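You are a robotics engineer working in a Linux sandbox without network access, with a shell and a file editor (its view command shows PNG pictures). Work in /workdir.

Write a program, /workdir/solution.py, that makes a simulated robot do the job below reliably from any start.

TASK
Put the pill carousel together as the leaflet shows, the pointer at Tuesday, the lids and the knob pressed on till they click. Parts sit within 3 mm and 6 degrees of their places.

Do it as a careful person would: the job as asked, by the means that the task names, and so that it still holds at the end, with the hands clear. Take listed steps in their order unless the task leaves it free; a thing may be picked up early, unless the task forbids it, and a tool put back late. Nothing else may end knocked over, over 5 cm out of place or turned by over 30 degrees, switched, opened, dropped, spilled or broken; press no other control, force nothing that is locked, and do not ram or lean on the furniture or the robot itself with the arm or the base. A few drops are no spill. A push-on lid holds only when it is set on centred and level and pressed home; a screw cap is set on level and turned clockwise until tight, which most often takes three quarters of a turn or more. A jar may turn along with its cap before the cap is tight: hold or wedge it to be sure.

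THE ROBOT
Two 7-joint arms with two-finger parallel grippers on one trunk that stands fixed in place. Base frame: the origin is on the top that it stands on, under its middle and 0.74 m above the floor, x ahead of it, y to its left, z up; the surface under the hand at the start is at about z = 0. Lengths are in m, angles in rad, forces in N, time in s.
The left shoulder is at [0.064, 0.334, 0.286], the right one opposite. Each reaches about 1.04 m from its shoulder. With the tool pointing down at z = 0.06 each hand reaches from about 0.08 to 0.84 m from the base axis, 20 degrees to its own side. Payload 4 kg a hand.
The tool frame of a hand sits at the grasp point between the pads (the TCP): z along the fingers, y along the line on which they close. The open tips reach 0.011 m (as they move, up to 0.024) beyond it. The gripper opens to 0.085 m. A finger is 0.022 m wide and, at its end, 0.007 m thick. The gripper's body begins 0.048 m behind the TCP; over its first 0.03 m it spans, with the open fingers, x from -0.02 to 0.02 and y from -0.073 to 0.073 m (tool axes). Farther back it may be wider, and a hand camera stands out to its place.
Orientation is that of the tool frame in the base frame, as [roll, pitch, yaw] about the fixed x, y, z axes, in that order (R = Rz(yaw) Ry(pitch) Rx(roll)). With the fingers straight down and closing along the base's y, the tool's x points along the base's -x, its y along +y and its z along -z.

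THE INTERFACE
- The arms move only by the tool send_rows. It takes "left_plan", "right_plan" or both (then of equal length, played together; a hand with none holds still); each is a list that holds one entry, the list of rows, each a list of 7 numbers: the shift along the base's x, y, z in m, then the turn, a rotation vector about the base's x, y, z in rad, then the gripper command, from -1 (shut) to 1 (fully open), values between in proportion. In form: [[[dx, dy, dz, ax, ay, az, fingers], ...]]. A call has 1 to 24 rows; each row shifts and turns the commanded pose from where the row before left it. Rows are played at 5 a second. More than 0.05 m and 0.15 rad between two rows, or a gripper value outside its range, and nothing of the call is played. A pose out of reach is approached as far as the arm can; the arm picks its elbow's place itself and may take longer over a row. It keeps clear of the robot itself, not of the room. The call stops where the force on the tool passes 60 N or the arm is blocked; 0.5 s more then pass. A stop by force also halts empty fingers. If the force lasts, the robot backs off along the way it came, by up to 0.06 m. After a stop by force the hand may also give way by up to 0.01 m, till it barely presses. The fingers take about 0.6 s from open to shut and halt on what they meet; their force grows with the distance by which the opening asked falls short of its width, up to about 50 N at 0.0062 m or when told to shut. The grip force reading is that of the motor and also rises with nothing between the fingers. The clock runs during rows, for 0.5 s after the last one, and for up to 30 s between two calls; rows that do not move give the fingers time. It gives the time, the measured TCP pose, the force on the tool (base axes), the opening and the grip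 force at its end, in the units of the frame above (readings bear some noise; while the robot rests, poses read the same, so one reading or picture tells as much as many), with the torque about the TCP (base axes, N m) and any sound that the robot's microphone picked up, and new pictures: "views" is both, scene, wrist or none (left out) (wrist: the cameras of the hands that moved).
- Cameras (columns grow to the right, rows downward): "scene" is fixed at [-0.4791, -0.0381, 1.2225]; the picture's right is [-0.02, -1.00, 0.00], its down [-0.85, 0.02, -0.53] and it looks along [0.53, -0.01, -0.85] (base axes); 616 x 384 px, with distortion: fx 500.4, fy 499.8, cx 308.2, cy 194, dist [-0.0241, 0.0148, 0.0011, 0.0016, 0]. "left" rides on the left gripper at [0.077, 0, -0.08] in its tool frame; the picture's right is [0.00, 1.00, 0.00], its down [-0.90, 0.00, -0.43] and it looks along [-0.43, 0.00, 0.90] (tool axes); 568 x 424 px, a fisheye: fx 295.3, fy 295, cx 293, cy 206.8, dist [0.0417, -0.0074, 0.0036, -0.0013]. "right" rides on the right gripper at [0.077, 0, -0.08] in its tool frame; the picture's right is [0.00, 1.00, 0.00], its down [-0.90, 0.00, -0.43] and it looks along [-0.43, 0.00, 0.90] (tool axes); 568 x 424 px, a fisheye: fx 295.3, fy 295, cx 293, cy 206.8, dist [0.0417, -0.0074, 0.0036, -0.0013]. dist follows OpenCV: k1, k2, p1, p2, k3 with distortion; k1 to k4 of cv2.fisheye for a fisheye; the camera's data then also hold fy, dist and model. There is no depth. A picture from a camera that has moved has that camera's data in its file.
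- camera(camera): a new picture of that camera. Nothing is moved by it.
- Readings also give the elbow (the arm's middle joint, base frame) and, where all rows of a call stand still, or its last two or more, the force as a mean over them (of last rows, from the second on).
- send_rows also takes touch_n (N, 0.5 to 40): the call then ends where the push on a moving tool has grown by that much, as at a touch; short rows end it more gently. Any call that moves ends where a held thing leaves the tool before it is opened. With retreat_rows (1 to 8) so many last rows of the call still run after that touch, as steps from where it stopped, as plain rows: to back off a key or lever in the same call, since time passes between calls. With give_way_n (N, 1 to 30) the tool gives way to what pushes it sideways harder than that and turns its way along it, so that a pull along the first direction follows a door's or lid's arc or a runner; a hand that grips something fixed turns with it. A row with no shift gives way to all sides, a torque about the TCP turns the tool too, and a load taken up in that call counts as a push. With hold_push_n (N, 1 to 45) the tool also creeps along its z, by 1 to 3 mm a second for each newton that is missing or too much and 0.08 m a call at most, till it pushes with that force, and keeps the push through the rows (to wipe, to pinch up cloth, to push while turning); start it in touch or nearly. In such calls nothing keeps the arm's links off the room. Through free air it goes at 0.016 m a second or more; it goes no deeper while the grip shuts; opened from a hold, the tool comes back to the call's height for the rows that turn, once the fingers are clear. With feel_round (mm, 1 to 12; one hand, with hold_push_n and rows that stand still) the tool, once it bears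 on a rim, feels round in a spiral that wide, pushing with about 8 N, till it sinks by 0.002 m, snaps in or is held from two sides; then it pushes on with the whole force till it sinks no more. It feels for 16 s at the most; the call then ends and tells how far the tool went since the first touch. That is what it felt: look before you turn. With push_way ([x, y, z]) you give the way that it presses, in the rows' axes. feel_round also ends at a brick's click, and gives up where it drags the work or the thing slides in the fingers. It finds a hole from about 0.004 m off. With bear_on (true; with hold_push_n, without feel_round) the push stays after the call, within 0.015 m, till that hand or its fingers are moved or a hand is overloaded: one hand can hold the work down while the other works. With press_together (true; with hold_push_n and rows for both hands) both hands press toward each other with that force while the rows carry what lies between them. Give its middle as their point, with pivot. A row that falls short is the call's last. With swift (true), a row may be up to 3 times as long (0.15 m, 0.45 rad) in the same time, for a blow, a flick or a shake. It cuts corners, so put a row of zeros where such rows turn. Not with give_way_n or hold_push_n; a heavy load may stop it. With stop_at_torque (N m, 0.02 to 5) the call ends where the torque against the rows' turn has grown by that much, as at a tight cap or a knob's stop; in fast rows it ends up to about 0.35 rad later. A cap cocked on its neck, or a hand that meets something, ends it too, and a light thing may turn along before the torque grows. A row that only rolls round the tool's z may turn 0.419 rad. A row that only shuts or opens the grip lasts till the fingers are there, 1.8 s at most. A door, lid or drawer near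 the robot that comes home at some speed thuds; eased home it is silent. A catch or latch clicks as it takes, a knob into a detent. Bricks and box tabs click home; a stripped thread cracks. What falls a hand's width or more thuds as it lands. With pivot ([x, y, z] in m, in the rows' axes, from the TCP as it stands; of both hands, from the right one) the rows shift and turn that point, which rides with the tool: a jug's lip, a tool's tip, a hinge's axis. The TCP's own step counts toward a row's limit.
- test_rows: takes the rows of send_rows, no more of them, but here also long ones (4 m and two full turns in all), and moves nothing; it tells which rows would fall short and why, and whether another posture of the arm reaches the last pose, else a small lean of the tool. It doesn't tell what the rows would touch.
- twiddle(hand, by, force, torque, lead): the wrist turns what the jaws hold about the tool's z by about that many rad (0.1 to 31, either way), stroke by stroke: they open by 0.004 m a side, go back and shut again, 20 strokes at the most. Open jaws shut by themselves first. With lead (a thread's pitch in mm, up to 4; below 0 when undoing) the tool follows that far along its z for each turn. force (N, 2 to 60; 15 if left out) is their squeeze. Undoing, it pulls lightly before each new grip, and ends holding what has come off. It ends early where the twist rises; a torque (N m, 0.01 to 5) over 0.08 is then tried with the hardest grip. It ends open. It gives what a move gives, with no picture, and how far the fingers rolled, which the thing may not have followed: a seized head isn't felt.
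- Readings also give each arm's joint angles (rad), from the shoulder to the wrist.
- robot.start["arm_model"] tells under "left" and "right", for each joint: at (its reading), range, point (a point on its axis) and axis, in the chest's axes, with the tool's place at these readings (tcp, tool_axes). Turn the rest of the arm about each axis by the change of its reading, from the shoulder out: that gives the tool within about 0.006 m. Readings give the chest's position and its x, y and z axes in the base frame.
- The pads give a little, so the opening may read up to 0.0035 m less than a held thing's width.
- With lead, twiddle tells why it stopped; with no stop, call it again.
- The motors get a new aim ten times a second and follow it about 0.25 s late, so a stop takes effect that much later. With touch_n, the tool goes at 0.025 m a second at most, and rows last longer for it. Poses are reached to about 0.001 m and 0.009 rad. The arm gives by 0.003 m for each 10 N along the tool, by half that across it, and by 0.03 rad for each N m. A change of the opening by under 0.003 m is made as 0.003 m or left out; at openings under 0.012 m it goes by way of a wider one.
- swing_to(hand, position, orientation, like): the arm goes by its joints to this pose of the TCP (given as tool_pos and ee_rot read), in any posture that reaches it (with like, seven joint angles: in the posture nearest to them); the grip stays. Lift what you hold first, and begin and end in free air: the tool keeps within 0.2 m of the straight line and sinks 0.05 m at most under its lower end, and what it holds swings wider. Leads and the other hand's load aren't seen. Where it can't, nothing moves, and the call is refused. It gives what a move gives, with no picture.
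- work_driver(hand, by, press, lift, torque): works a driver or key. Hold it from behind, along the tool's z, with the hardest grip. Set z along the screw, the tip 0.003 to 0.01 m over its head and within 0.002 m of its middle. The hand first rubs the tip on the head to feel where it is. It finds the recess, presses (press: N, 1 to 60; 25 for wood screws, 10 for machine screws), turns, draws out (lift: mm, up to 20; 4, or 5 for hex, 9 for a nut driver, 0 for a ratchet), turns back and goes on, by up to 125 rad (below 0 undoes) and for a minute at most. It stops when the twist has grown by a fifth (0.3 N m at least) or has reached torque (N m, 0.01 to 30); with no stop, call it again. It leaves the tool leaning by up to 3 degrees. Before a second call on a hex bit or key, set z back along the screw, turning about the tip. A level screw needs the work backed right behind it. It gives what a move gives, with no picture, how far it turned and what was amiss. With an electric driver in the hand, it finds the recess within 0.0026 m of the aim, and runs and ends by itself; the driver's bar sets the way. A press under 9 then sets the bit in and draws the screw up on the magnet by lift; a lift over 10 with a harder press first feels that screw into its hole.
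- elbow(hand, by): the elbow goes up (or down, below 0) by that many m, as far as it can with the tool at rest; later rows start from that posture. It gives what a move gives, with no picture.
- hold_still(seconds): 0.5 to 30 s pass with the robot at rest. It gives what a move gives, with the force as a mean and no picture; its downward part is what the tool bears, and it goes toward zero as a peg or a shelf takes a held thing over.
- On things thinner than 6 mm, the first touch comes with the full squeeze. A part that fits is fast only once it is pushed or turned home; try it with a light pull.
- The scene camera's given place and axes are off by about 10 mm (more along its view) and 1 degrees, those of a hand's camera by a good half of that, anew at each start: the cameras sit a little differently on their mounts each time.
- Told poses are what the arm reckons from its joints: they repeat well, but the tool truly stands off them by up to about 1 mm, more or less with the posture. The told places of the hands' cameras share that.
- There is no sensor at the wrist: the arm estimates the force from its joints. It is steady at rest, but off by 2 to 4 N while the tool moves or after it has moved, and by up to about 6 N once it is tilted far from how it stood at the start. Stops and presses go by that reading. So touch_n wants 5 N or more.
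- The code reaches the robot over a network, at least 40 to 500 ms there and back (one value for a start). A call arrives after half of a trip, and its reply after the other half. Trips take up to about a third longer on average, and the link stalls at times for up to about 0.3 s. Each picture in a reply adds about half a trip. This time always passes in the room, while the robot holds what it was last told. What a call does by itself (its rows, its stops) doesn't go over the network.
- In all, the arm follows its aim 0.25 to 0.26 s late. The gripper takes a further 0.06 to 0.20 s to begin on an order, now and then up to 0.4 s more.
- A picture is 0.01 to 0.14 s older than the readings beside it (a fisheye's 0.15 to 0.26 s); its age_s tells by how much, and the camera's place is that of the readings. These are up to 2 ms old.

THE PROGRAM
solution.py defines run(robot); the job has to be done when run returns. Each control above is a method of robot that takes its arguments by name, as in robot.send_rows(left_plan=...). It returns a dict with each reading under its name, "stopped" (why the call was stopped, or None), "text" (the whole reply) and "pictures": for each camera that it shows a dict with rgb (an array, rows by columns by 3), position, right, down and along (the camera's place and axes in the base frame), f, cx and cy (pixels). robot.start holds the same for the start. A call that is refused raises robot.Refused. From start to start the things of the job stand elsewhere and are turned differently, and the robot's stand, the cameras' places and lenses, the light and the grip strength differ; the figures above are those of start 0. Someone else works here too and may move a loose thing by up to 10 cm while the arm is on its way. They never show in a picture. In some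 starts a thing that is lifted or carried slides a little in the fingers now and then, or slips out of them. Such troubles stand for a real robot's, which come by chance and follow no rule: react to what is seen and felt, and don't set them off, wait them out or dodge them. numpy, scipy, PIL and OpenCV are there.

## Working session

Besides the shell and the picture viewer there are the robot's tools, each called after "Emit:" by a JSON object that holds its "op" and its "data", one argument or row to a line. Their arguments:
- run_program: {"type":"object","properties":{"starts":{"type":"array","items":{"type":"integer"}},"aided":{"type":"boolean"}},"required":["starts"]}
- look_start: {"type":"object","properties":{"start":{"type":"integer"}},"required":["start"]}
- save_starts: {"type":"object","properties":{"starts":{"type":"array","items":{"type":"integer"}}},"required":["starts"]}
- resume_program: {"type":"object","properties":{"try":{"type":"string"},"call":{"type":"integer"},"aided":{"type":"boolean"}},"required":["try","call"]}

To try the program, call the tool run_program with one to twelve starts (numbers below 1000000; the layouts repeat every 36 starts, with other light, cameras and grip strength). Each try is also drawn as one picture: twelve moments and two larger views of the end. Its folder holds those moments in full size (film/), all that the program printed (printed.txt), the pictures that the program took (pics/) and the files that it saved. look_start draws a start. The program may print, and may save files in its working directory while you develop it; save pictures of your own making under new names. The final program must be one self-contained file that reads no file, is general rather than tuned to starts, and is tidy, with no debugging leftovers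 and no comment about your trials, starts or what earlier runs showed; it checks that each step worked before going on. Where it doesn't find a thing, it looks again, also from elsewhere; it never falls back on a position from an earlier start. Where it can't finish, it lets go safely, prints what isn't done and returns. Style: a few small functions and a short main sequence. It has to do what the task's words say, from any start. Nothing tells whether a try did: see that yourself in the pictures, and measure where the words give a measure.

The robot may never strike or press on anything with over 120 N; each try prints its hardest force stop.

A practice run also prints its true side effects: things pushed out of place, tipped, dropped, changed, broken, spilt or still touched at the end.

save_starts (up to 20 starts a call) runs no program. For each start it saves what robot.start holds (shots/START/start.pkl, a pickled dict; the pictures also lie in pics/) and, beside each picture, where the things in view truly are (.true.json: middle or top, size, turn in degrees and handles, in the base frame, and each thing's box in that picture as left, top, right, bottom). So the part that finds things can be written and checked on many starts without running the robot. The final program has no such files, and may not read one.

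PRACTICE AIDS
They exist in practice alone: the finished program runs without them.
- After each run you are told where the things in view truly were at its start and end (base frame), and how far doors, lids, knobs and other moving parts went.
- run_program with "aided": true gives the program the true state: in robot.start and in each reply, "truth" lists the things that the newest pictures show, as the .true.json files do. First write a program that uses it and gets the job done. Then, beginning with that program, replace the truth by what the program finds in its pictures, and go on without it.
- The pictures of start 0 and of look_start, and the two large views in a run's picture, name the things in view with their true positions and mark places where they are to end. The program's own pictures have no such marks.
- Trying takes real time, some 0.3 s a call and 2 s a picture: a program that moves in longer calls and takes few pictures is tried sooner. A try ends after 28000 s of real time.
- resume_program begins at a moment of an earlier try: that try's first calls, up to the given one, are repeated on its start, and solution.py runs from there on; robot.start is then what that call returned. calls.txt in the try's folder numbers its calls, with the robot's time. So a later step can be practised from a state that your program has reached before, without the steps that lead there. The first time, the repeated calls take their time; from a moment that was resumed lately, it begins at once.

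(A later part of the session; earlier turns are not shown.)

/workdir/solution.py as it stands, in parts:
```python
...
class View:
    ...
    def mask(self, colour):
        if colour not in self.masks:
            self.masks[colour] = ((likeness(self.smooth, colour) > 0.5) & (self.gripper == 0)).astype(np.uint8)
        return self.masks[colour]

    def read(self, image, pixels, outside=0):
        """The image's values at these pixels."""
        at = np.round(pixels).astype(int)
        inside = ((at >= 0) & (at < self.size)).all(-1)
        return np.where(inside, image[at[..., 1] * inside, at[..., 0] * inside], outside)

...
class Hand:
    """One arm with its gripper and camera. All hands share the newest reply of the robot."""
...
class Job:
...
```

```bash
cd /workdir; wc -l src/*; cat > show.py <<'E'
import numpy as np, cv2
COL={'table':(60,90,60),'red':(0,0,255),'orange':(0,140,255),'yellow':(0,255,255),'green':(0,255,0),'blue':(255,80,0),'purple':(200,0,140),'pink':(200,150,255),'white':(255,255,255),'grey':(150,150,150),'black':(255,255,0)}
def masks(v):
    im=np.zeros(v.rgb.shape,np.uint8)
    for c,k in COL.items(): im[v.mask(c)>0]=k
    im[v.gripper>0]=(v.rgb[v.gripper>0]*150).clip(0,255)*(1,.6,.6)
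    return im
def rgb(v): return (v.rgb[:,:,::-1]*140).clip(0,255).astype(np.uint8)
E
cat > t3.py <<'E'
exec(open('solution.py').read())
from show import *
Hand.view=_view
rows=[]
for s,k in((5,0),(27,0),(6,1)):
    class R: start=pickle.load(open(f'shots/{s}/start.pkl','rb'))
    v=Job(R).views[k]; rows.append(cv2.resize(np.hstack([rgb(v),masks(v)])[:300],None,fx=1.5,fy=1.5,interpolation=cv2.INTER_NEAREST))
cv2.imwrite('v/a.png',np.vstack(rows))
E
python3 t3.py
```

```text
   43 src/dev.py
   93 src/p1.py
  200 src/p2.py
  171 src/p3.py
  174 src/p4.py
  313 src/p5.py
  994 total
```

View /workdir/v/a.png

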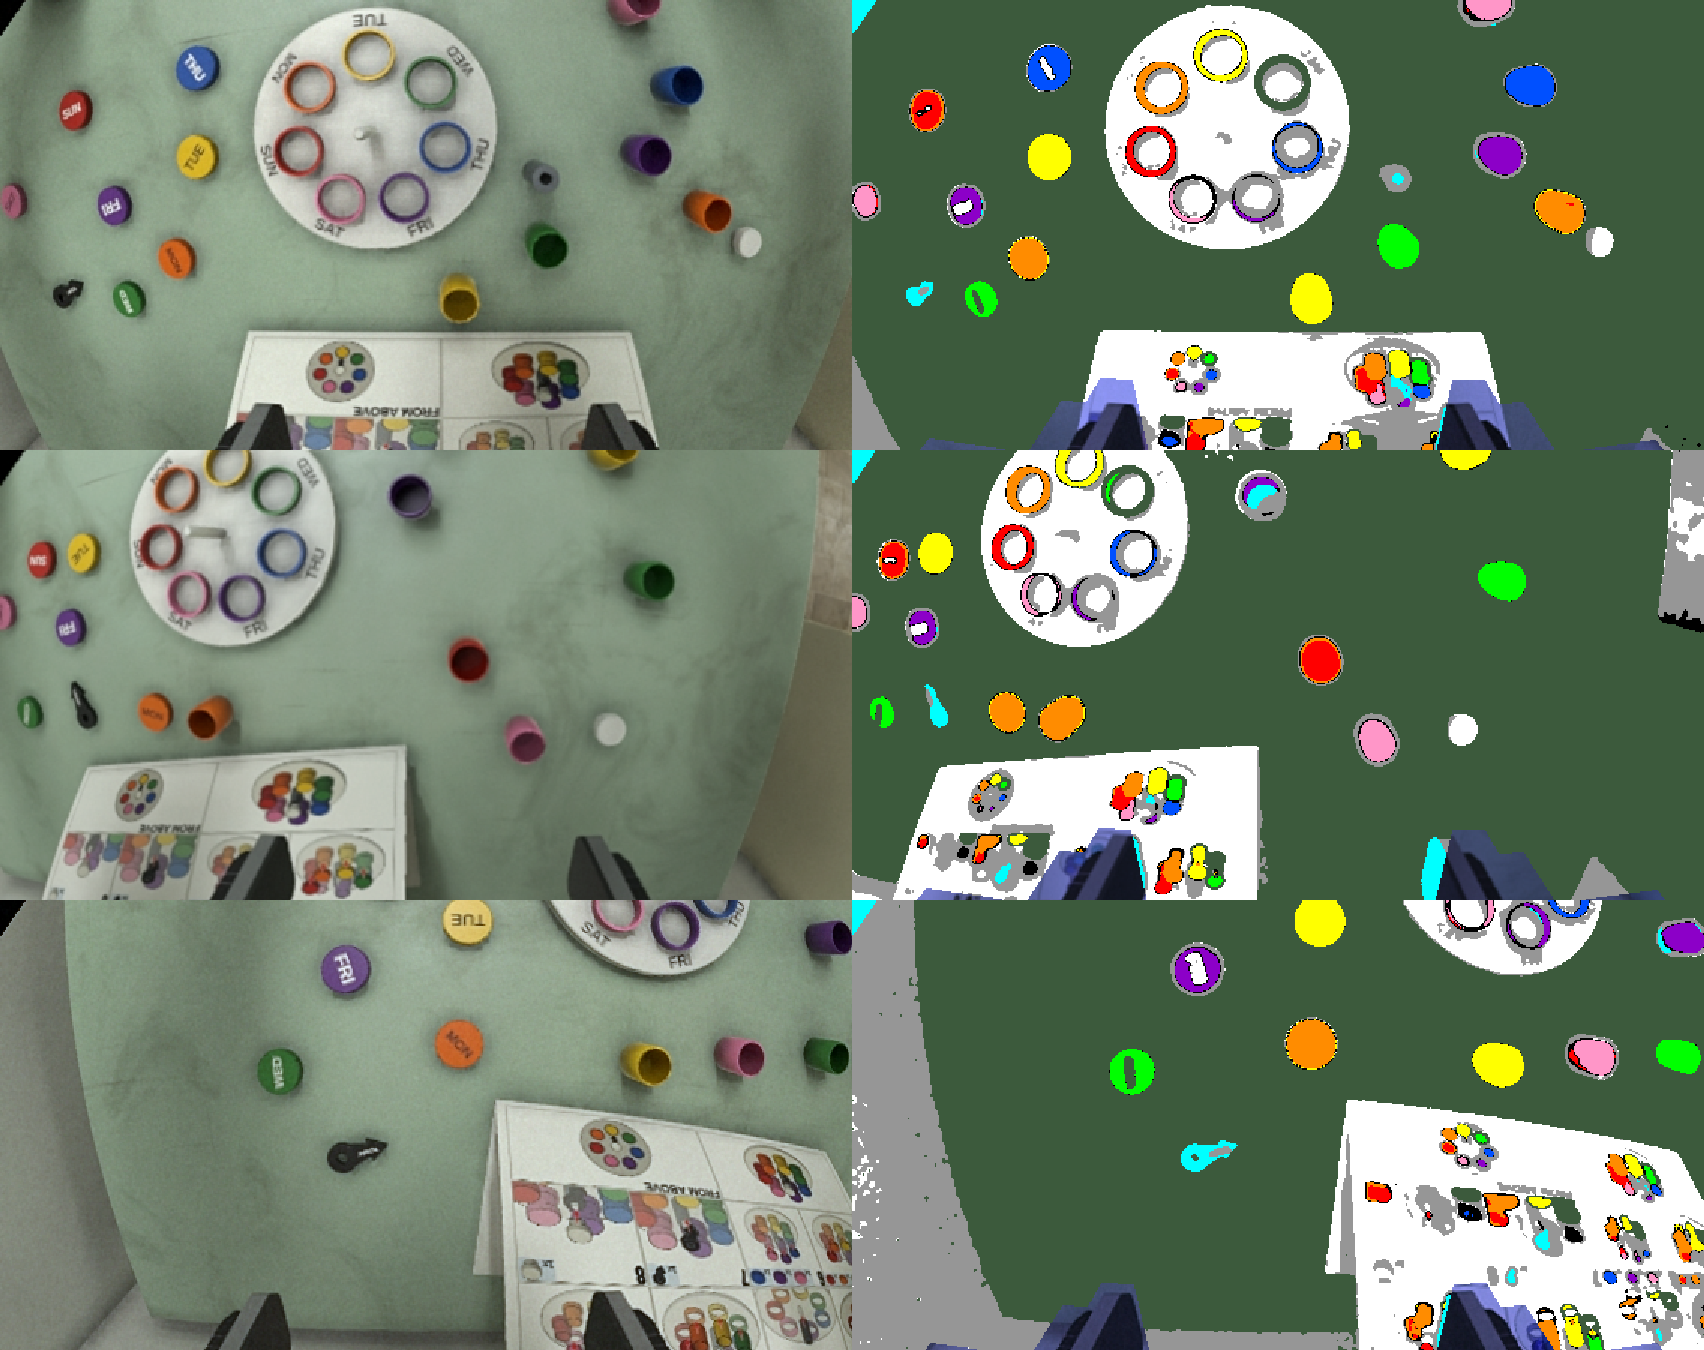

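```bash
cd /workdir && ls && cat build.sh && cat src/p1.py src/p2.py
```

```text
__pycache__
body.py
build.sh
cal5.pkl
cam.py
geo.py
lib0.py
pics
runs
shots
show.py
solution.py
src
start0
t1.py
t2.py
t3.py
v
cd /workdir; cat src/p[1-9].py > solution.py; [ "$1" = dev ] && cat src/dev.py >> solution.py; python3 -m py_compile solution.py; wc -l solution.py
"""Puts the pill carousel together: column, pots, lids, pointer and knob.

The hand cameras find the parts by colour and measure them by fitting their known
outlines. Each part is measured again in the fingers, in one picture with its seat,
and then set in by feel. Lengths are in m, angles in rad, all in the base frame.
"""
import copy
from collections import namedtuple

import cv2
import numpy as np
from scipy.optimize import least_squares
from scipy.spatial.transform import Rotation

# ------------------------------------------------------------------ the kit

DAYS = ("yellow", "green", "blue", "purple", "pink", "red", "orange")  # clockwise from Tuesday
LEAFLET_ORDER = ("green", "yellow", "orange", "red", "pink", "purple", "blue")
HUES = {"red": (1, 10), "orange": (20, 10), "yellow": (47, 16), "green": (118, 28),
        "blue": (220, 22), "purple": (273, 26), "pink": (335, 15)}  # middle and half width, degrees
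DISC_RADIUS, DISC_TOP, RING_CIRCLE, RING_TOP, AXLE_TOP = 0.110, 0.012, 0.0664, 0.024, 0.081
LEAFLET_HALF, LEAFLET_BACK, LEAFLET_TOP, WALL_BEHIND_LEAFLET = 0.213, 0.148, 0.267, 0.24
UP = np.array([0.0, 0.0, 1.0])

Prism = namedtuple("Prism", "points normals low high colour")
Kind = namedtuple("Kind", "radius height seat mouth grip")
KINDS = {  # seat: height of its foot when home; mouth: where it meets its seat; grip: height of the finger tips
    "column": Kind(0.012, 0.046, DISC_TOP, AXLE_TOP, 0.022),
    "pot": Kind(0.018, 0.042, DISC_TOP, RING_TOP, 0.020),
    "lid": Kind(0.0213, 0.012, 0.044, 0.054, 0.002),
    "pointer": Kind(0.015, 0.009, 0.058, AXLE_TOP, 0.0018),
    "knob": Kind(0.0155, 0.022, 0.068, AXLE_TOP, 0.008),
}
ARROW = [(0.0125, -0.0083), (0.028, -0.0055), (0.028, -0.011), (0.047, 0.0),
         (0.028, 0.011), (0.028, 0.0055), (0.0125, 0.0083)]


def heading(angle):
    return np.stack([np.cos(angle), np.sin(angle), np.zeros_like(angle)], -1)


def wrap(angle):
    return (angle + np.pi) % (2 * np.pi) - np.pi


def spin(yaw, tilt=0.0):
    """Rotation by tilt about the y axis, then by yaw about the vertical."""
    return Rotation.from_euler("yz", np.stack(np.broadcast_arrays(tilt, yaw), -1)).as_matrix()


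def circle(radius, low, high, colour, centre=(0, 0), hole=False, count=48):
    out = heading(np.arange(count) * 2 * np.pi / count)[:, :2]
    return Prism(centre + radius * out, -out if hole else out, low, high, colour)


def polygon(corners, low, high, colour):
    points, normals = [], []
    for a, b in zip(np.array(corners), np.array(corners[1:])):
        length = np.linalg.norm(b - a)
        along = np.arange(0.0015, length - 0.001, 0.0015) / length
        points += [a + t * (b - a) for t in along]
        normals += [np.array([b[1] - a[1], a[0] - b[0]]) / length] * len(along)
    return Prism(np.array(points), np.array(normals), low, high, colour)


def ring_offset(colour, yaw=0.0):
    """From the base's middle to a ring, when Tuesday lies in the direction yaw."""
    return RING_CIRCLE * heading(yaw - DAYS.index(colour) * 2 * np.pi / 7)


def shape_of(kind, colour=None):
    """A thing as upright prisms, with the origin under its middle."""
    if kind == "base":
        rings = [circle(radius, DISC_TOP, RING_TOP, day, ring_offset(day)[:2], hole, 36)
                 for day in DAYS for radius, hole in ((0.0221, False), (0.0191, True))]
        return rings + [circle(DISC_RADIUS, 0, DISC_TOP, "white", count=120)]
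    radius, height = KINDS[kind][:2]
    if kind == "knob":
        return [circle(radius, 0.012, height, colour), circle(0.010, 0, 0.012, colour)]
    if kind == "pointer":
        return [circle(radius, 0, height, colour), polygon(ARROW, 0, height, colour)]
    return [circle(radius, 0, height, colour)]


def corners_of(shape):
    return np.vstack([np.c_[p.points, np.full(len(p.points), z)] for p in shape for z in (p.low, p.high)])


def tip_reach(opening):
    """How far the finger tips reach beyond the TCP."""
    return np.sqrt(0.055 ** 2 - (opening / 2 - 0.007) ** 2) - 0.031


# ------------------------------------------------------------------ seeing

TABLE_RGB = np.float32([0.88, 1.0, 0.85])


def ramp(value, zero, one):
    return np.clip((value - zero) / (one - zero), 0, 1)


def likeness(rgb, colour):
    """From 0 to 1: how much balanced pixels look like the named colour."""
    flat = np.ascontiguousarray(rgb, np.float32).reshape(-1, 1, 3)
    hue, saturation, value = np.moveaxis(cv2.cvtColor(flat, cv2.COLOR_RGB2HSV).reshape(rgb.shape), -1, 0)
    if colour in HUES:
        middle, half = HUES[colour]
        return ramp(abs((hue - middle + 180) % 360 - 180), half + 3, half - 3) * ramp(saturation, 0.25, 0.4)
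    green = (rgb[..., 1] - (rgb[..., 0] + rgb[..., 2]) / 2) / (value + 0.02)
    if colour == "table":
        return ramp(green, 0.06, 0.10) * ramp(saturation, 0.36, 0.28) * ramp(value, 0.3, 0.4)
    if colour == "black":
        return ramp(value, 0.5, 0.32) * ramp(saturation * value, 0.11, 0.06)
    neutral = ramp(green, 0.10, 0.06) * ramp(saturation, 0.3, 0.2)
    return neutral * (ramp(value, 1.2, 0.9) * ramp(value, 0.1, 0.2) if colour == "grey" else ramp(value, 0.5, 0.8))


class View:
    """A picture with its camera. Its colours are balanced on the table's."""

    def __init__(self, picture, tint=None, mount=np.zeros(6)):
        self.picture = picture
        self.remount(mount)
        raw = picture["rgb"].astype(np.float32)
        self.size = np.array(raw.shape[1::-1])
        self.tint, level = self.table_colour(cv2.blur(raw, (5, 5))[2::4, 2::4].reshape(-1, 3) + 0.5, tint)
        self.rgb = raw / np.float32(self.tint * level) * TABLE_RGB
        self.smooth = cv2.GaussianBlur(self.rgb, (0, 0), 1.0)
        self.gripper = np.zeros(raw.shape[:2], np.uint8)
        self.masks = {}

    def remount(self, mount):
        """Corrects the camera's told place by a shift and a turn in its own axes."""
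        u, _, v = np.linalg.svd([self.picture[k] for k in ("right", "down", "along")])
        self.eye = self.picture["position"] + mount[:3] @ u @ v
        self.axes = Rotation.from_rotvec(mount[3:]).as_matrix() @ u @ v
        return self

    def table_colour(self, samples, tint):
        ratios = samples / samples[:, 1:2]
        if tint is None:
            grid = np.stack(np.meshgrid(*(np.arange(2, n, 4) for n in self.size)), -1).reshape(-1, 2)
            x, y, _ = self.on_plane(grid, 0.0).T
            near = ratios[(x > 0.1) & (x < 0.55) & (abs(y) < 0.5) & (samples[:, 1] > 60)]
            greenness = -near.sum(1)
            tint = np.median(near[greenness > np.median(greenness)], 0)
        for _ in range(3):
            alike = (abs(ratios / tint - 1).max(1) < 0.04) & (samples[:, 1] > 50)
            if alike.sum() < 200:
                return tint, 120.0
            tint = np.median(ratios[alike], 0)
        return tint, np.median(samples[alike, 1])

    def pixels(self, points):
        p, local = self.picture, (points - self.eye) @ self.axes.T
        off_axis = np.hypot(local[..., 0], local[..., 1]) + 1e-12
        if p["model"] == "fisheye":
            r, terms = np.arctan2(off_axis, local[..., 2]), p["dist"]
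        else:
            r, terms = off_axis / np.maximum(local[..., 2], 1e-3), p["dist"][:2]
        r = np.minimum(r, 1.5)
        scale = r * np.polyval([*terms[::-1], 1], r * r) / off_axis
        return local[..., :2] * scale[..., None] * (p["f"], p["fy"]) + (p["cx"], p["cy"])

    def on_plane(self, pixels, height):
        p = self.picture
        lens = np.array([[p["f"], 0, p["cx"]], [0, p["fy"], p["cy"]], [0, 0, 1]])
        undo = cv2.fisheye.undistortPoints if p["model"] == "fisheye" else cv2.undistortPoints
        flat = undo(np.array(pixels, float).reshape(-1, 1, 2), lens, np.array(p["dist"], float))[:, 0]
        rays = np.c_[flat, np.ones(len(flat))] @ self.axes
        return self.eye + rays * ((height - self.eye[2]) / np.minimum(rays[:, 2], -1e-3))[:, None]

    def mask(self, colour):
        if colour not in self.masks:
            self.masks[colour] = ((likeness(self.smooth, colour) > 0.5) & (self.gripper == 0)).astype(np.uint8)
        return self.masks[colour]

    def read(self, image, pixels, outside=0):
        """The image's values at these pixels."""
        at = np.round(pixels).astype(int)
        inside = ((at >= 0) & (at < self.size)).all(-1)
        return np.where(inside, image[at[..., 1] * inside, at[..., 0] * inside], outside)

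    def shows(self, colour, points):
        return self.read(self.mask(colour), self.pixels(points))

    def hide_gripper(self, tcp, axes, opening):
        tip, pad = tip_reach(opening), opening / 2
        boxes = [(0.012, (pad - 0.0005, pad + 0.0085), (tip - 0.04, tip + 0.001)),
                 (0.009, (pad + 0.005, pad + 0.018), (tip - 0.04, tip - 0.006)),
                 (0.02, (pad - 0.002, pad + 0.035), (-0.06, tip - 0.037)), (0.04, (0, 0.075), (-0.08, -0.055))]
        for side in (-1, 1):
            for x, ys, zs in boxes:
                box = np.array([(a, side * b, c) for a in (-x, x) for b in ys for c in zs])
                hull = cv2.convexHull(np.round(self.pixels(tcp + box @ axes.T)).astype(np.int32))
                cv2.fillConvexPoly(self.gripper, hull, 1)


def outline(prism, eye):
    """Points of a prism's silhouette, with the way it runs and the way out of it."""
    flat, normals = (np.c_[a, np.zeros(len(a))] for a in prism[:2])
    facing = ((eye - flat) * normals).sum(1) > 0
    rows = []
    for z, way in ((prism.high, 1), (prism.low, -1)):
        rim = facing != (way * (eye[2] - z) > 0)
        rows.append(np.hstack([flat + z * UP, np.cross(UP, normals), normals + way * UP])[rim])
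    is_round = np.allclose(np.ptp(flat[:, 0]), np.ptp(flat[:, 1]), atol=1e-3)
    if is_round and np.dot(flat[0] - flat.mean(0), normals[0]) > 0:
        for i in np.flatnonzero(facing != np.roll(facing, 1)):
            for z in np.arange(prism.low + 0.002, prism.high - 0.001, 0.002):
                rows.append(np.r_[flat[i] + z * UP, UP, normals[i]][None])
    return np.hsplit(np.vstack(rows), 3)


def hidden(points, eye, solids):
    """Which points lie behind one of the upright cylinders (x, y, radius, low, high)."""
    solids = np.reshape(solids, (-1, 5))
    way = (eye - points) / np.linalg.norm(eye - points, axis=1, keepdims=True)
    ray = (points[:, None] + way[:, None] * np.arange(0, 0.12, 0.003)[:, None])[:, :, None]
    across = np.hypot(ray[..., 0] - solids[:, 0], ray[..., 1] - solids[:, 1])
    return ((across < solids[:, 2]) & (ray[..., 2] > solids[:, 3]) & (ray[..., 2] < solids[:, 4])).any((1, 2))


def find_edges(view, prism, axes, origin, reach, solids):
    """Seeks a prism's outline within reach pixels: its points, the pixels found, their normals, which count."""
    local, run, out = outline(prism, (view.eye - origin) @ axes)
    points = local @ axes.T + origin
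    at = view.pixels(points)
    run, out = (view.pixels(points + 1e-4 * way @ axes.T) - at for way in (run, out))
    normal = run[:, ::-1] * (1, -1) / (np.linalg.norm(run, axis=1, keepdims=True) + 1e-12)
    normal *= np.sign((normal * out).sum(1, keepdims=True))
    seen = ~hidden(points, view.eye, solids)
    for step in (-3, 3):
        seen &= view.read(view.gripper, at + step * normal, 1) == 0
    local, at, normal = local[seen], at[seen], normal[seen]
    if not seen.any():
        return local, at, normal, np.zeros(0, bool)
    steps = np.arange(-reach - 2.5, reach + 2.6, 0.5)
    probe = (at[:, None] + steps[:, None] * normal[:, None]).astype(np.float32)
    profile = cv2.blur(cv2.remap(view.rgb, probe, None, cv2.INTER_LINEAR, borderMode=cv2.BORDER_REPLICATE), (3, 1))
    like = likeness(profile, prism.colour)
    contrast = np.linalg.norm(profile[:, 7:-3] - profile[:, 3:-7], axis=2)
    spill = 0.95 if prism.colour in HUES else 0.6
    score = np.minimum(contrast, 0.25) * like[:, :-10] * (1 - spill * like[:, 10:])
    best = (score * (1 - 0.4 * (steps[5:-5] / reach) ** 2)).argmax(1)
    weight = contrast ** 3 * (abs(np.arange(contrast.shape[1]) - best[:, None]) <= 3) + 1e-12
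    shift = (weight * steps[5:-5]).sum(1) / weight.sum(1)
    return local, at + shift[:, None] * normal, normal, score.max(1) > 0.04


def fit(model, start, spread, solids=(), reaches=(8, 4, 2.5)):
    """Fits outlines to pictures. model(x) lists (view, shape, axes, origin); spread is the doubt in start.

    Returns x and the share of the visible outline that then lies on an edge."""
    x = start = np.array(start, float)
    for reach in reaches:
        marks = [[np.concatenate(column) for column in
                  zip(*(find_edges(view, prism, axes, origin, reach, solids) for prism in shape))]
                 for view, shape, axes, origin in model(x)]
        total = sum(len(mark[0]) for mark in marks)
        if sum(mark[3].sum() for mark in marks) < 12:
            return start, 0.0

        def misses(offset):
            rows = [((view.pixels(local @ axes.T + origin) - at) * normal).sum(1)[good]
                    for (view, _, axes, origin), (local, at, normal, good) in zip(model(start + offset * spread), marks)]
            return np.concatenate(rows + [0.4 * offset] * 4)

        result = least_squares(misses, (x - start) / spread, loss="cauchy", f_scale=reach / 4, max_nfev=15)
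        x = start + result.x * spread
    return x, (abs(result.fun[:-4 * len(x)]) < 1).sum() / total


def find_leaflet(views):
    """Place and turn (x, y, yaw) of the leaflet: paper inside its border, table outside."""
    slope = np.array([LEAFLET_BACK, 0, LEAFLET_TOP])
    slope /= np.linalg.norm(slope)
    border = [((0, y, 0), -slope) for y in np.linspace(-0.19, 0.19, 12)]
    border += [(slope * s + (0, side * LEAFLET_HALF, 0), (0, side, 0))
               for s in np.linspace(0.03, 0.2, 7) for side in (-1, 1)]
    border, out = np.moveaxis(np.array(border, float), 1, 0)
    best = np.array([0.5, 0.0, 0.0])
    for step, counts in ((0.02, (10, 18, 13)), (0.007, (4, 4, 4)), (0.003, (3, 3, 3))):
        grid = np.stack(np.meshgrid(*(np.arange(-n, n + 1) for n in counts)), -1).reshape(-1, 3)
        poses = best + grid * step * np.array([1, 1, 4])
        turns = spin(poses[:, 2]).transpose(0, 2, 1)
        inner, outer = ((border + way * 1.2 * step * out) @ turns + (poses * (1, 1, 0))[:, None] for way in (-1, 1))
        votes = sum((view.shows("white", inner) & view.shows("table", outer)).sum(1) for view in views)
        best = poses[votes >= 0.97 * votes.max()].mean(0)
    return best
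```

```bash
cd /workdir && cat src/p3.py src/p4.py
```

```text
# ------------------------------------------------------------------ what is where

SHOULDERS = {"left": np.array([0.06, 0.33, 0.286]), "right": np.array([0.06, -0.33, 0.286])}
ROBOT_SOLIDS = np.array(  # the arms' feet and the camera mast, as cylinders (x, y, radius, low, high)
    [(*at[:2], radius, low, high) for at in SHOULDERS.values()
     for radius, low, high in ((0.05, 0, 0.24), (0.075, 0.24, 0.34))]
    + [(0, 0, 0.052, 0, 0.05), (0, 0, 0.04, 0, 0.09)]
    + [(x, 0, 0.034, 0.08, 0.125) for x in (-0.09, -0.06, -0.03, 0, 0.02, 0.045)]
    + [(-0.012 - 0.107 * z, 0, 0.028, z, z + 0.2) for z in (0.12, 0.32, 0.52)])
KINDS_OF = {"grey": ("column",), "white": ("knob",), "black": ("pointer",), **{day: ("pot", "lid") for day in DAYS}}


def centroid(contour):
    m = cv2.moments(contour)
    return np.array([m["m10"], m["m01"]]) / (m["m00"] + 1e-9)


def blobs(view, colour):
    """Convex outlines of the patches of one colour."""
    mask = cv2.morphologyEx(view.mask(colour), cv2.MORPH_OPEN, np.ones((3, 3), np.uint8))
    contours = cv2.findContours(mask, cv2.RETR_EXTERNAL, cv2.CHAIN_APPROX_SIMPLE)[0]
    return [cv2.convexHull(c).astype(np.float32) for c in contours if 80 < cv2.contourArea(c) < 20000]


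def surroundings(view, blob):
    """Shares of the pixels round a blob that show the table, and that are out of sight."""
    points = blob[:, 0]
    out = points - centroid(blob)
    around = points + 5 * out / np.linalg.norm(out, axis=1, keepdims=True)
    return view.read(view.mask("table"), around).mean(), view.read(view.gripper, around, 1).mean()


def explain(view, blob, kind, colour):
    """How well a part of this kind on the table explains a blob, and its place and turn."""
    cloud, height = corners_of(shape_of(kind, colour)), KINDS[kind].height / 2
    middle = view.on_plane(centroid(blob), height)[0]
    answers = []
    for yaw in np.arange(0, 2 * np.pi, 0.2) if kind == "pointer" else [0.0]:
        place, turned = middle * (1, 1, 0), cloud @ spin(yaw).T
        for _ in range(3):
            model = cv2.convexHull(view.pixels(turned + place).astype(np.float32))
            place = place + middle - view.on_plane(centroid(model), height)[0]
        shared = cv2.intersectConvexConvex(model, blob)[0]
        answers.append((shared / (cv2.contourArea(model) + cv2.contourArea(blob) - shared), place, yaw))
    return max(answers, key=lambda answer: answer[0])


class Thing:
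    """A part that lies loose on the table."""

    def __init__(self, colour):
        self.colour, self.votes, self.sights = colour, {}, {}

    def note(self, kind, match, place, yaw, distance):
        weight = (match - 0.55) / distance
        self.votes[kind] = self.votes.get(kind, 0) + weight
        if kind not in self.sights or weight > 0.6 * self.sights[kind][0]:
            self.sights[kind] = weight, place, yaw
        self.kind = max(self.votes, key=self.votes.get)
        _, self.place, self.yaw = self.sights[self.kind]

    def solids(self):
        radius, height = KINDS[self.kind][:2]
        tips = [self.place + d * heading(self.yaw) for d in (0.022, 0.036)] if self.kind == "pointer" else []
        return [(*self.place[:2], radius, 0, height)] + [(*tip[:2], 0.011, 0, height) for tip in tips]


class World:
    """The leaflet, the base (x, y, direction of Tuesday), the loose parts and those already fitted."""

    def __init__(self, leaflet):
        self.leaflet, self.base, self.loose, self.fitted = leaflet, None, [], []

    def seat_of(self, kind, colour):
        offset = ring_offset(colour, self.base[2]) if colour in DAYS else 0
        return np.array([*self.base[:2], KINDS[kind].seat]) + offset

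    def carousel_solids(self):
        if self.base is None:
            return []
        solids = [(*self.base[:2], 0.005, 0, AXLE_TOP)]
        for kind, colour in self.fitted:
            x, y, z = self.seat_of(kind, colour)
            solids.append((x, y, KINDS[kind].radius, z, z + KINDS[kind].height))
        return solids

    def solids(self, but=None):
        disc = [] if self.base is None else [(*self.base[:2], DISC_RADIUS, 0, DISC_TOP),
                                             (*self.base[:2], RING_CIRCLE + 0.022, 0, RING_TOP)]
        loose = [solid for thing in self.loose if thing is not but for solid in thing.solids()]
        return np.array([*ROBOT_SOLIDS, *disc, *self.carousel_solids(), *loose])

    def leaflet_gap(self, points):
        """Distance to the leaflet on its stand, or to the wall behind it."""
        x, y, z = np.moveaxis((points - self.leaflet * (1, 1, 0)) @ spin(self.leaflet[2]), -1, 0)
        front = (z * LEAFLET_BACK - x * LEAFLET_TOP) / np.hypot(LEAFLET_BACK, LEAFLET_TOP)
        stand = np.maximum(np.maximum(front, z - LEAFLET_TOP), abs(y) - LEAFLET_HALF)
        return np.minimum(stand - 0.006, WALL_BEHIND_LEAFLET - x)

    def gap(self, centres, radii, but=None):
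        """Room between sets of spheres and all that is known."""
        x, y, radius, low, high = self.solids(but).T
        across = np.hypot(centres[..., 0, None] - x, centres[..., 1, None] - y) - radius
        along = np.maximum(low - centres[..., 2, None], centres[..., 2, None] - high)
        apart = np.hypot(np.maximum(across, 0), np.maximum(along, 0)) + np.minimum(np.maximum(across, along), 0)
        return (np.minimum(apart.min(-1), self.leaflet_gap(centres)) - radii).min(-1)

    def off_leaflet(self, view, point):
        sight = point + np.linspace(0, 0.8, 40)[:, None] * (view.eye - point)
        return self.leaflet_gap(sight).min() > -0.004

    def find(self, kind, colour):
        things = [thing for thing in self.loose if (thing.kind, thing.colour) == (kind, colour)]
        return max(things, key=lambda thing: thing.votes[kind], default=None)

    def note_parts(self, view):
        """Forgets the parts whose places show bare table, and notes those in the picture."""
        cross = np.array([(0, 0, 0), (1, 0, 0), (-1, 0, 0), (0, 1, 0), (0, -1, 0)]) * 0.009 + 0.006 * UP
        self.loose = [thing for thing in self.loose if view.shows("table", thing.place + cross).sum() < 4]
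        for colour, kinds in KINDS_OF.items():
            for blob in blobs(view, colour):
                spot = view.on_plane(centroid(blob), 0.01)[0]
                distance = np.linalg.norm(spot - view.eye)
                on_table, cut_off = surroundings(view, blob)
                if distance > 0.65 or on_table < 0.4 or cut_off > 0.1 or not self.off_leaflet(view, spot):
                    continue
                (match, place, yaw), kind = max(((explain(view, blob, kind, colour), kind) for kind in kinds),
                                                key=lambda answer: answer[0][0])
                if match > 0.6:
                    same = [t for t in self.loose if t.colour == colour and np.linalg.norm(t.place - place) < 0.025]
                    if not same:
                        self.loose.append(Thing(colour))
                    (same or self.loose)[-1].note(kind, match, place, yaw, distance)

    def guess_base(self, view):
        """The place and turn of the base that most patches of the rings' colours agree on, or None."""
        spots, offsets = [], []
        for day in DAYS:
            for blob in blobs(view, day):
                spot = view.on_plane(centroid(blob), 0.035 if ("pot", day) in self.fitted else 0.018)[0]
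                if self.off_leaflet(view, spot):
                    spots.append(complex(*spot[:2]))
                    offsets.append(complex(*ring_offset(day)[:2]))
        spots, offsets, best = np.array(spots), np.array(offsets), np.zeros(0, bool)
        for i, j in zip(*np.nonzero(np.triu(offsets[:, None] != offsets))):
            turn = np.exp(1j * np.angle((spots[i] - spots[j]) / (offsets[i] - offsets[j])))
            agree = abs(spots - spots[i] - turn * (offsets - offsets[i])) < 0.012
            best = agree if agree.sum() > best.sum() else best
        if len(set(offsets[best] if best.any() else [])) < 4:
            return None
        spots, offsets = spots[best], offsets[best]
        yaw = np.angle(((spots - spots.mean()) * np.conj(offsets - offsets.mean())).sum())
        middle = spots.mean() - np.exp(1j * yaw) * offsets.mean()
        return np.array([middle.real, middle.imag, yaw])

    def note_base(self, view, held=()):
        """Measures the base; returns its foot as this picture has it, or None."""
        shape = shape_of("base")
        for guess in (self.base, self.guess_base(view)):
            if guess is None:
                continue
            known, self.base = self.base, guess
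            x, share = fit(lambda x: [(view, shape, spin(x[3]), x[:3])], [*guess[:2], 0, guess[2]],
                           np.array([0.005, 0.005, 0.002, 0.05]), [*self.carousel_solids(), *held], (10, 5, 2.5))
            log("base", x, share)
            self.base = x[[0, 1, 3]] if share > 0.5 else known
            if share > 0.5:
                return x[:3]
        return None


# ------------------------------------------------------------------ moving
# A pose is (x, y, z, yaw, tilt): yaw is the side that the camera is on, and tilt swings the fingers toward it.

WRIST, CAMERA = 0.31, np.array([0.077, 0.0, -0.08])
ROW_SHIFT, ROW_TURN = 0.044, 0.13
YAWS = np.radians(np.arange(0, 360, 15))


class Trouble(Exception):
    """A step did not work out."""


def tool_axes(poses):
    return spin(poses[..., 3], -poses[..., 4]) * (1, -1, -1)


def poses_at(point, in_tool, yaws, tilts):
    """The poses, for all these yaws and tilts, that bring a point given in the tool frame to this point."""
    yaws, tilts = (a.ravel() for a in np.meshgrid(yaws, tilts))
    poses = np.c_[np.zeros((len(yaws), 3)), yaws, tilts]
    poses[:, :3] = point - tool_axes(poses) @ in_tool
    return poses


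def shifted(pose, shift):
    return np.concatenate([pose[..., :3] + shift, pose[..., 3:]], -1)


def backed(pose, distance):
    return shifted(pose, -distance * tool_axes(pose)[..., 2])


def line(start, end):
    return np.linspace(start, [*end[:3], start[3] + wrap(end[3] - start[3]), end[4]], 12)


def paced(path, shift=ROW_SHIFT, most=999):
    """Poses along a path, about as far apart as a row may go."""
    path = np.c_[path[:, :3], np.unwrap(path[:, 3]), path[:, 4]]
    steps = np.diff(path, axis=0)
    cost = np.maximum(np.linalg.norm(steps[:, :3], axis=1) / shift, np.linalg.norm(steps[:, 3:], axis=1) / ROW_TURN)
    cost = np.r_[0, np.cumsum(cost + 1e-6)]
    marks = np.linspace(0, cost[-1], min(int(np.ceil(cost[-1])), most) + 1)[1:]
    return np.stack([np.interp(marks, cost, column) for column in path.T], 1)


def hand_spheres(opening):
    """The fingers, gripper, camera and wrist as spheres (x, y, z, radius) in the tool frame."""
    tip, pad = tip_reach(opening), opening / 2
    finger = [(x, pad + 0.004, tip - 0.004, 0.004) for x in (-0.007, 0, 0.007)]
    finger += [(x, pad + 0.006, tip - z, 0.006) for x in (-0.005, 0.005) for z in (0.012, 0.022)]
    finger += [(0, pad + 0.011, tip - 0.035, 0.011), (0, pad + 0.016, tip - 0.055, 0.019), (0, 0.045, -0.07, 0.028)]
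    body = [(0, 0, -0.075, 0.028), (0, 0, -0.12, 0.045), (0.08, 0, -0.095, 0.03), (0.045, 0, -0.12, 0.03),
            (0, 0, -0.18, 0.062), (0, 0, -0.25, 0.048), (0, 0, -WRIST, 0.055)]
    return np.array(finger + [(x, -y, z, r) for x, y, z, r in finger] + body)


class Hand:
    """One arm with its gripper and camera. All hands share the newest reply of the robot."""

    def __init__(self, name, robot, replies):
        self.name, self.robot, self.replies = name, robot, replies
        self.side, self.shoulder = (1 if name == "left" else -1), SHOULDERS[name]
        self.opening, self.load, self.parked = 0.085, None, False
        self.mount, self.tint = np.zeros(6), None

    def reading(self, what):
        return np.array(self.replies[-1][f"{self.name}_{what}"])

    def frame(self):
        return self.reading("tool_pos"), Rotation.from_euler("xyz", self.reading("ee_rot")).as_matrix()

    def pose(self):
        tcp, axes = self.frame()
        yaw = np.arctan2(axes[0, 1], -axes[1, 1])
        return np.array([*tcp, yaw, np.arctan2(axes[:, 2] @ heading(yaw), -axes[2, 2])])

    def view(self):
        view = View(self.replies[-1]["pictures"][self.name], self.tint, self.mount)
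        view.hide_gripper(*self.frame(), self.reading("width"))
        self.tint = view.tint
        return view

    def polar(self, poses):
        """Bearing and distance of the wrist from the shoulder, height, yaw against that bearing, and tilt."""
        x, y, _ = np.moveaxis(backed(poses, WRIST)[..., :3] - self.shoulder, -1, 0)
        bearing = np.arctan2(y, x)
        return np.stack([bearing, np.hypot(x, y), poses[..., 2], wrap(poses[..., 3] - bearing), poses[..., 4]], -1)

    def unpolar(self, polar):
        bearing, distance, height, twist, tilt = np.moveaxis(polar, -1, 0)
        yaw = bearing + twist
        at = self.shoulder + distance[..., None] * heading(bearing) + WRIST * np.sin(tilt)[..., None] * heading(yaw)
        return np.stack([at[..., 0], at[..., 1], height, yaw, tilt], -1)

    def reaches(self, poses):
        stretch = np.linalg.norm(backed(poses, WRIST)[..., :3] - self.shoulder, axis=-1)
        bearing, distance, _, twist, _ = np.moveaxis(self.polar(poses), -1, 0)
        return (stretch > 0.262) & (stretch < 0.69) & (distance > 0.19) & (abs(twist) < 2.8) & (abs(bearing) < 2.85)

    def gap(self, world, poses, opening=None, but=None):
        spheres = hand_spheres(self.opening if opening is None else opening)
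        if self.load is not None:
            spheres = np.vstack([spheres, self.load.spheres()])
        centres = poses[:, None, :3] + spheres[:, :3] @ tool_axes(poses).transpose(0, 2, 1)
        bulky = spheres[:, 3] > 0.018
        over_table = (centres[:, bulky, 2] - spheres[bulky, 3]).min(1)
        return np.minimum(world.gap(centres, spheres[:, 3], but), over_table)

    def routes(self, world, goal):
        """Clear paths to a pose: round the shoulder, lowest first."""
        start = self.pose()
        needed = min(0.015, self.gap(world, np.array([start, goal])).min() - 0.003)
        for height in (0.0, 0.16, 0.23, 0.34):
            tops = np.array([start, goal])
            tops[:, 2] = np.maximum(tops[:, 2], height)
            first, last = self.polar(tops)
            last_joint = -self.side * self.reading("joint angles")[6]
            first[3] = last_joint + wrap(first[3] - last_joint)
            path = np.vstack([line(start, tops[0]), self.unpolar(np.linspace(first, last, 60)), line(tops[1], goal)])
            if self.gap(world, path).min() > needed:
                yield path

    def rows(self, poses):
        tcp, axes = self.frame()
        frames = np.concatenate([axes[None], tool_axes(poses)])
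        turns = Rotation.from_matrix(frames[1:] @ frames[:-1].transpose(0, 2, 1)).as_rotvec()
        shifts = np.diff(np.vstack([tcp, poses[:, :3]]), axis=0)
        return [[*row, self.finger_order()] for row in np.c_[shifts, turns].tolist()]

    def finger_order(self):
        return float(np.clip(2 * self.opening / 0.085 - 1, -1, 1))

    def can_follow(self, path):
        reply = self.robot.test_rows(**{f"{self.name}_plan": [self.rows(paced(path, most=24))]})
        log("test", reply["text"][:200])
        return "fall short" not in reply["text"]

    def send(self, rows=(), still=0, **options):
        rows = list(rows) + [[0.0] * 6 + [self.finger_order()]] * still
        views = options.pop("views", "none")
        while rows:
            plan, rows = rows[:24], rows[24:]
            reply = self.robot.send_rows(**{f"{self.name}_plan": [plan]}, views="none" if rows else views, **options)
            self.replies[:] = [reply]
            if reply["stopped"]:
                break
        return self.replies[-1]

    def follow(self, path, shift=ROW_SHIFT, **options):
        """Moves along a path that should be free."""
        self.parked = False
        reply = self.send(self.rows(paced(path, shift)), **options)
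        miss = np.linalg.norm(self.reading("tool_pos") - path[-1, :3])
        if reply["stopped"] or miss > 0.02:
            raise Trouble(f"the {self.name} hand did not get there: {reply['stopped'] or 'out of reach'}")

    def move(self, *poses, **options):
        stops = [self.pose(), *poses]
        self.follow(np.vstack([line(a, b) for a, b in zip(stops, stops[1:])]), **options)

    def settle(self, pose, within=0.0003):
        """Moves to a pose and trims away what the joints' friction leaves."""
        for _ in range(4):
            self.move(pose, shift=0.025, still=1)
            log("settle", 1000 * (self.reading("tool_pos") - pose[:3]))
            if np.linalg.norm(self.reading("tool_pos")[:2] - pose[:2]) < within:
                break

    def set_fingers(self, opening):
        self.opening = opening
        self.send(still=3)
```

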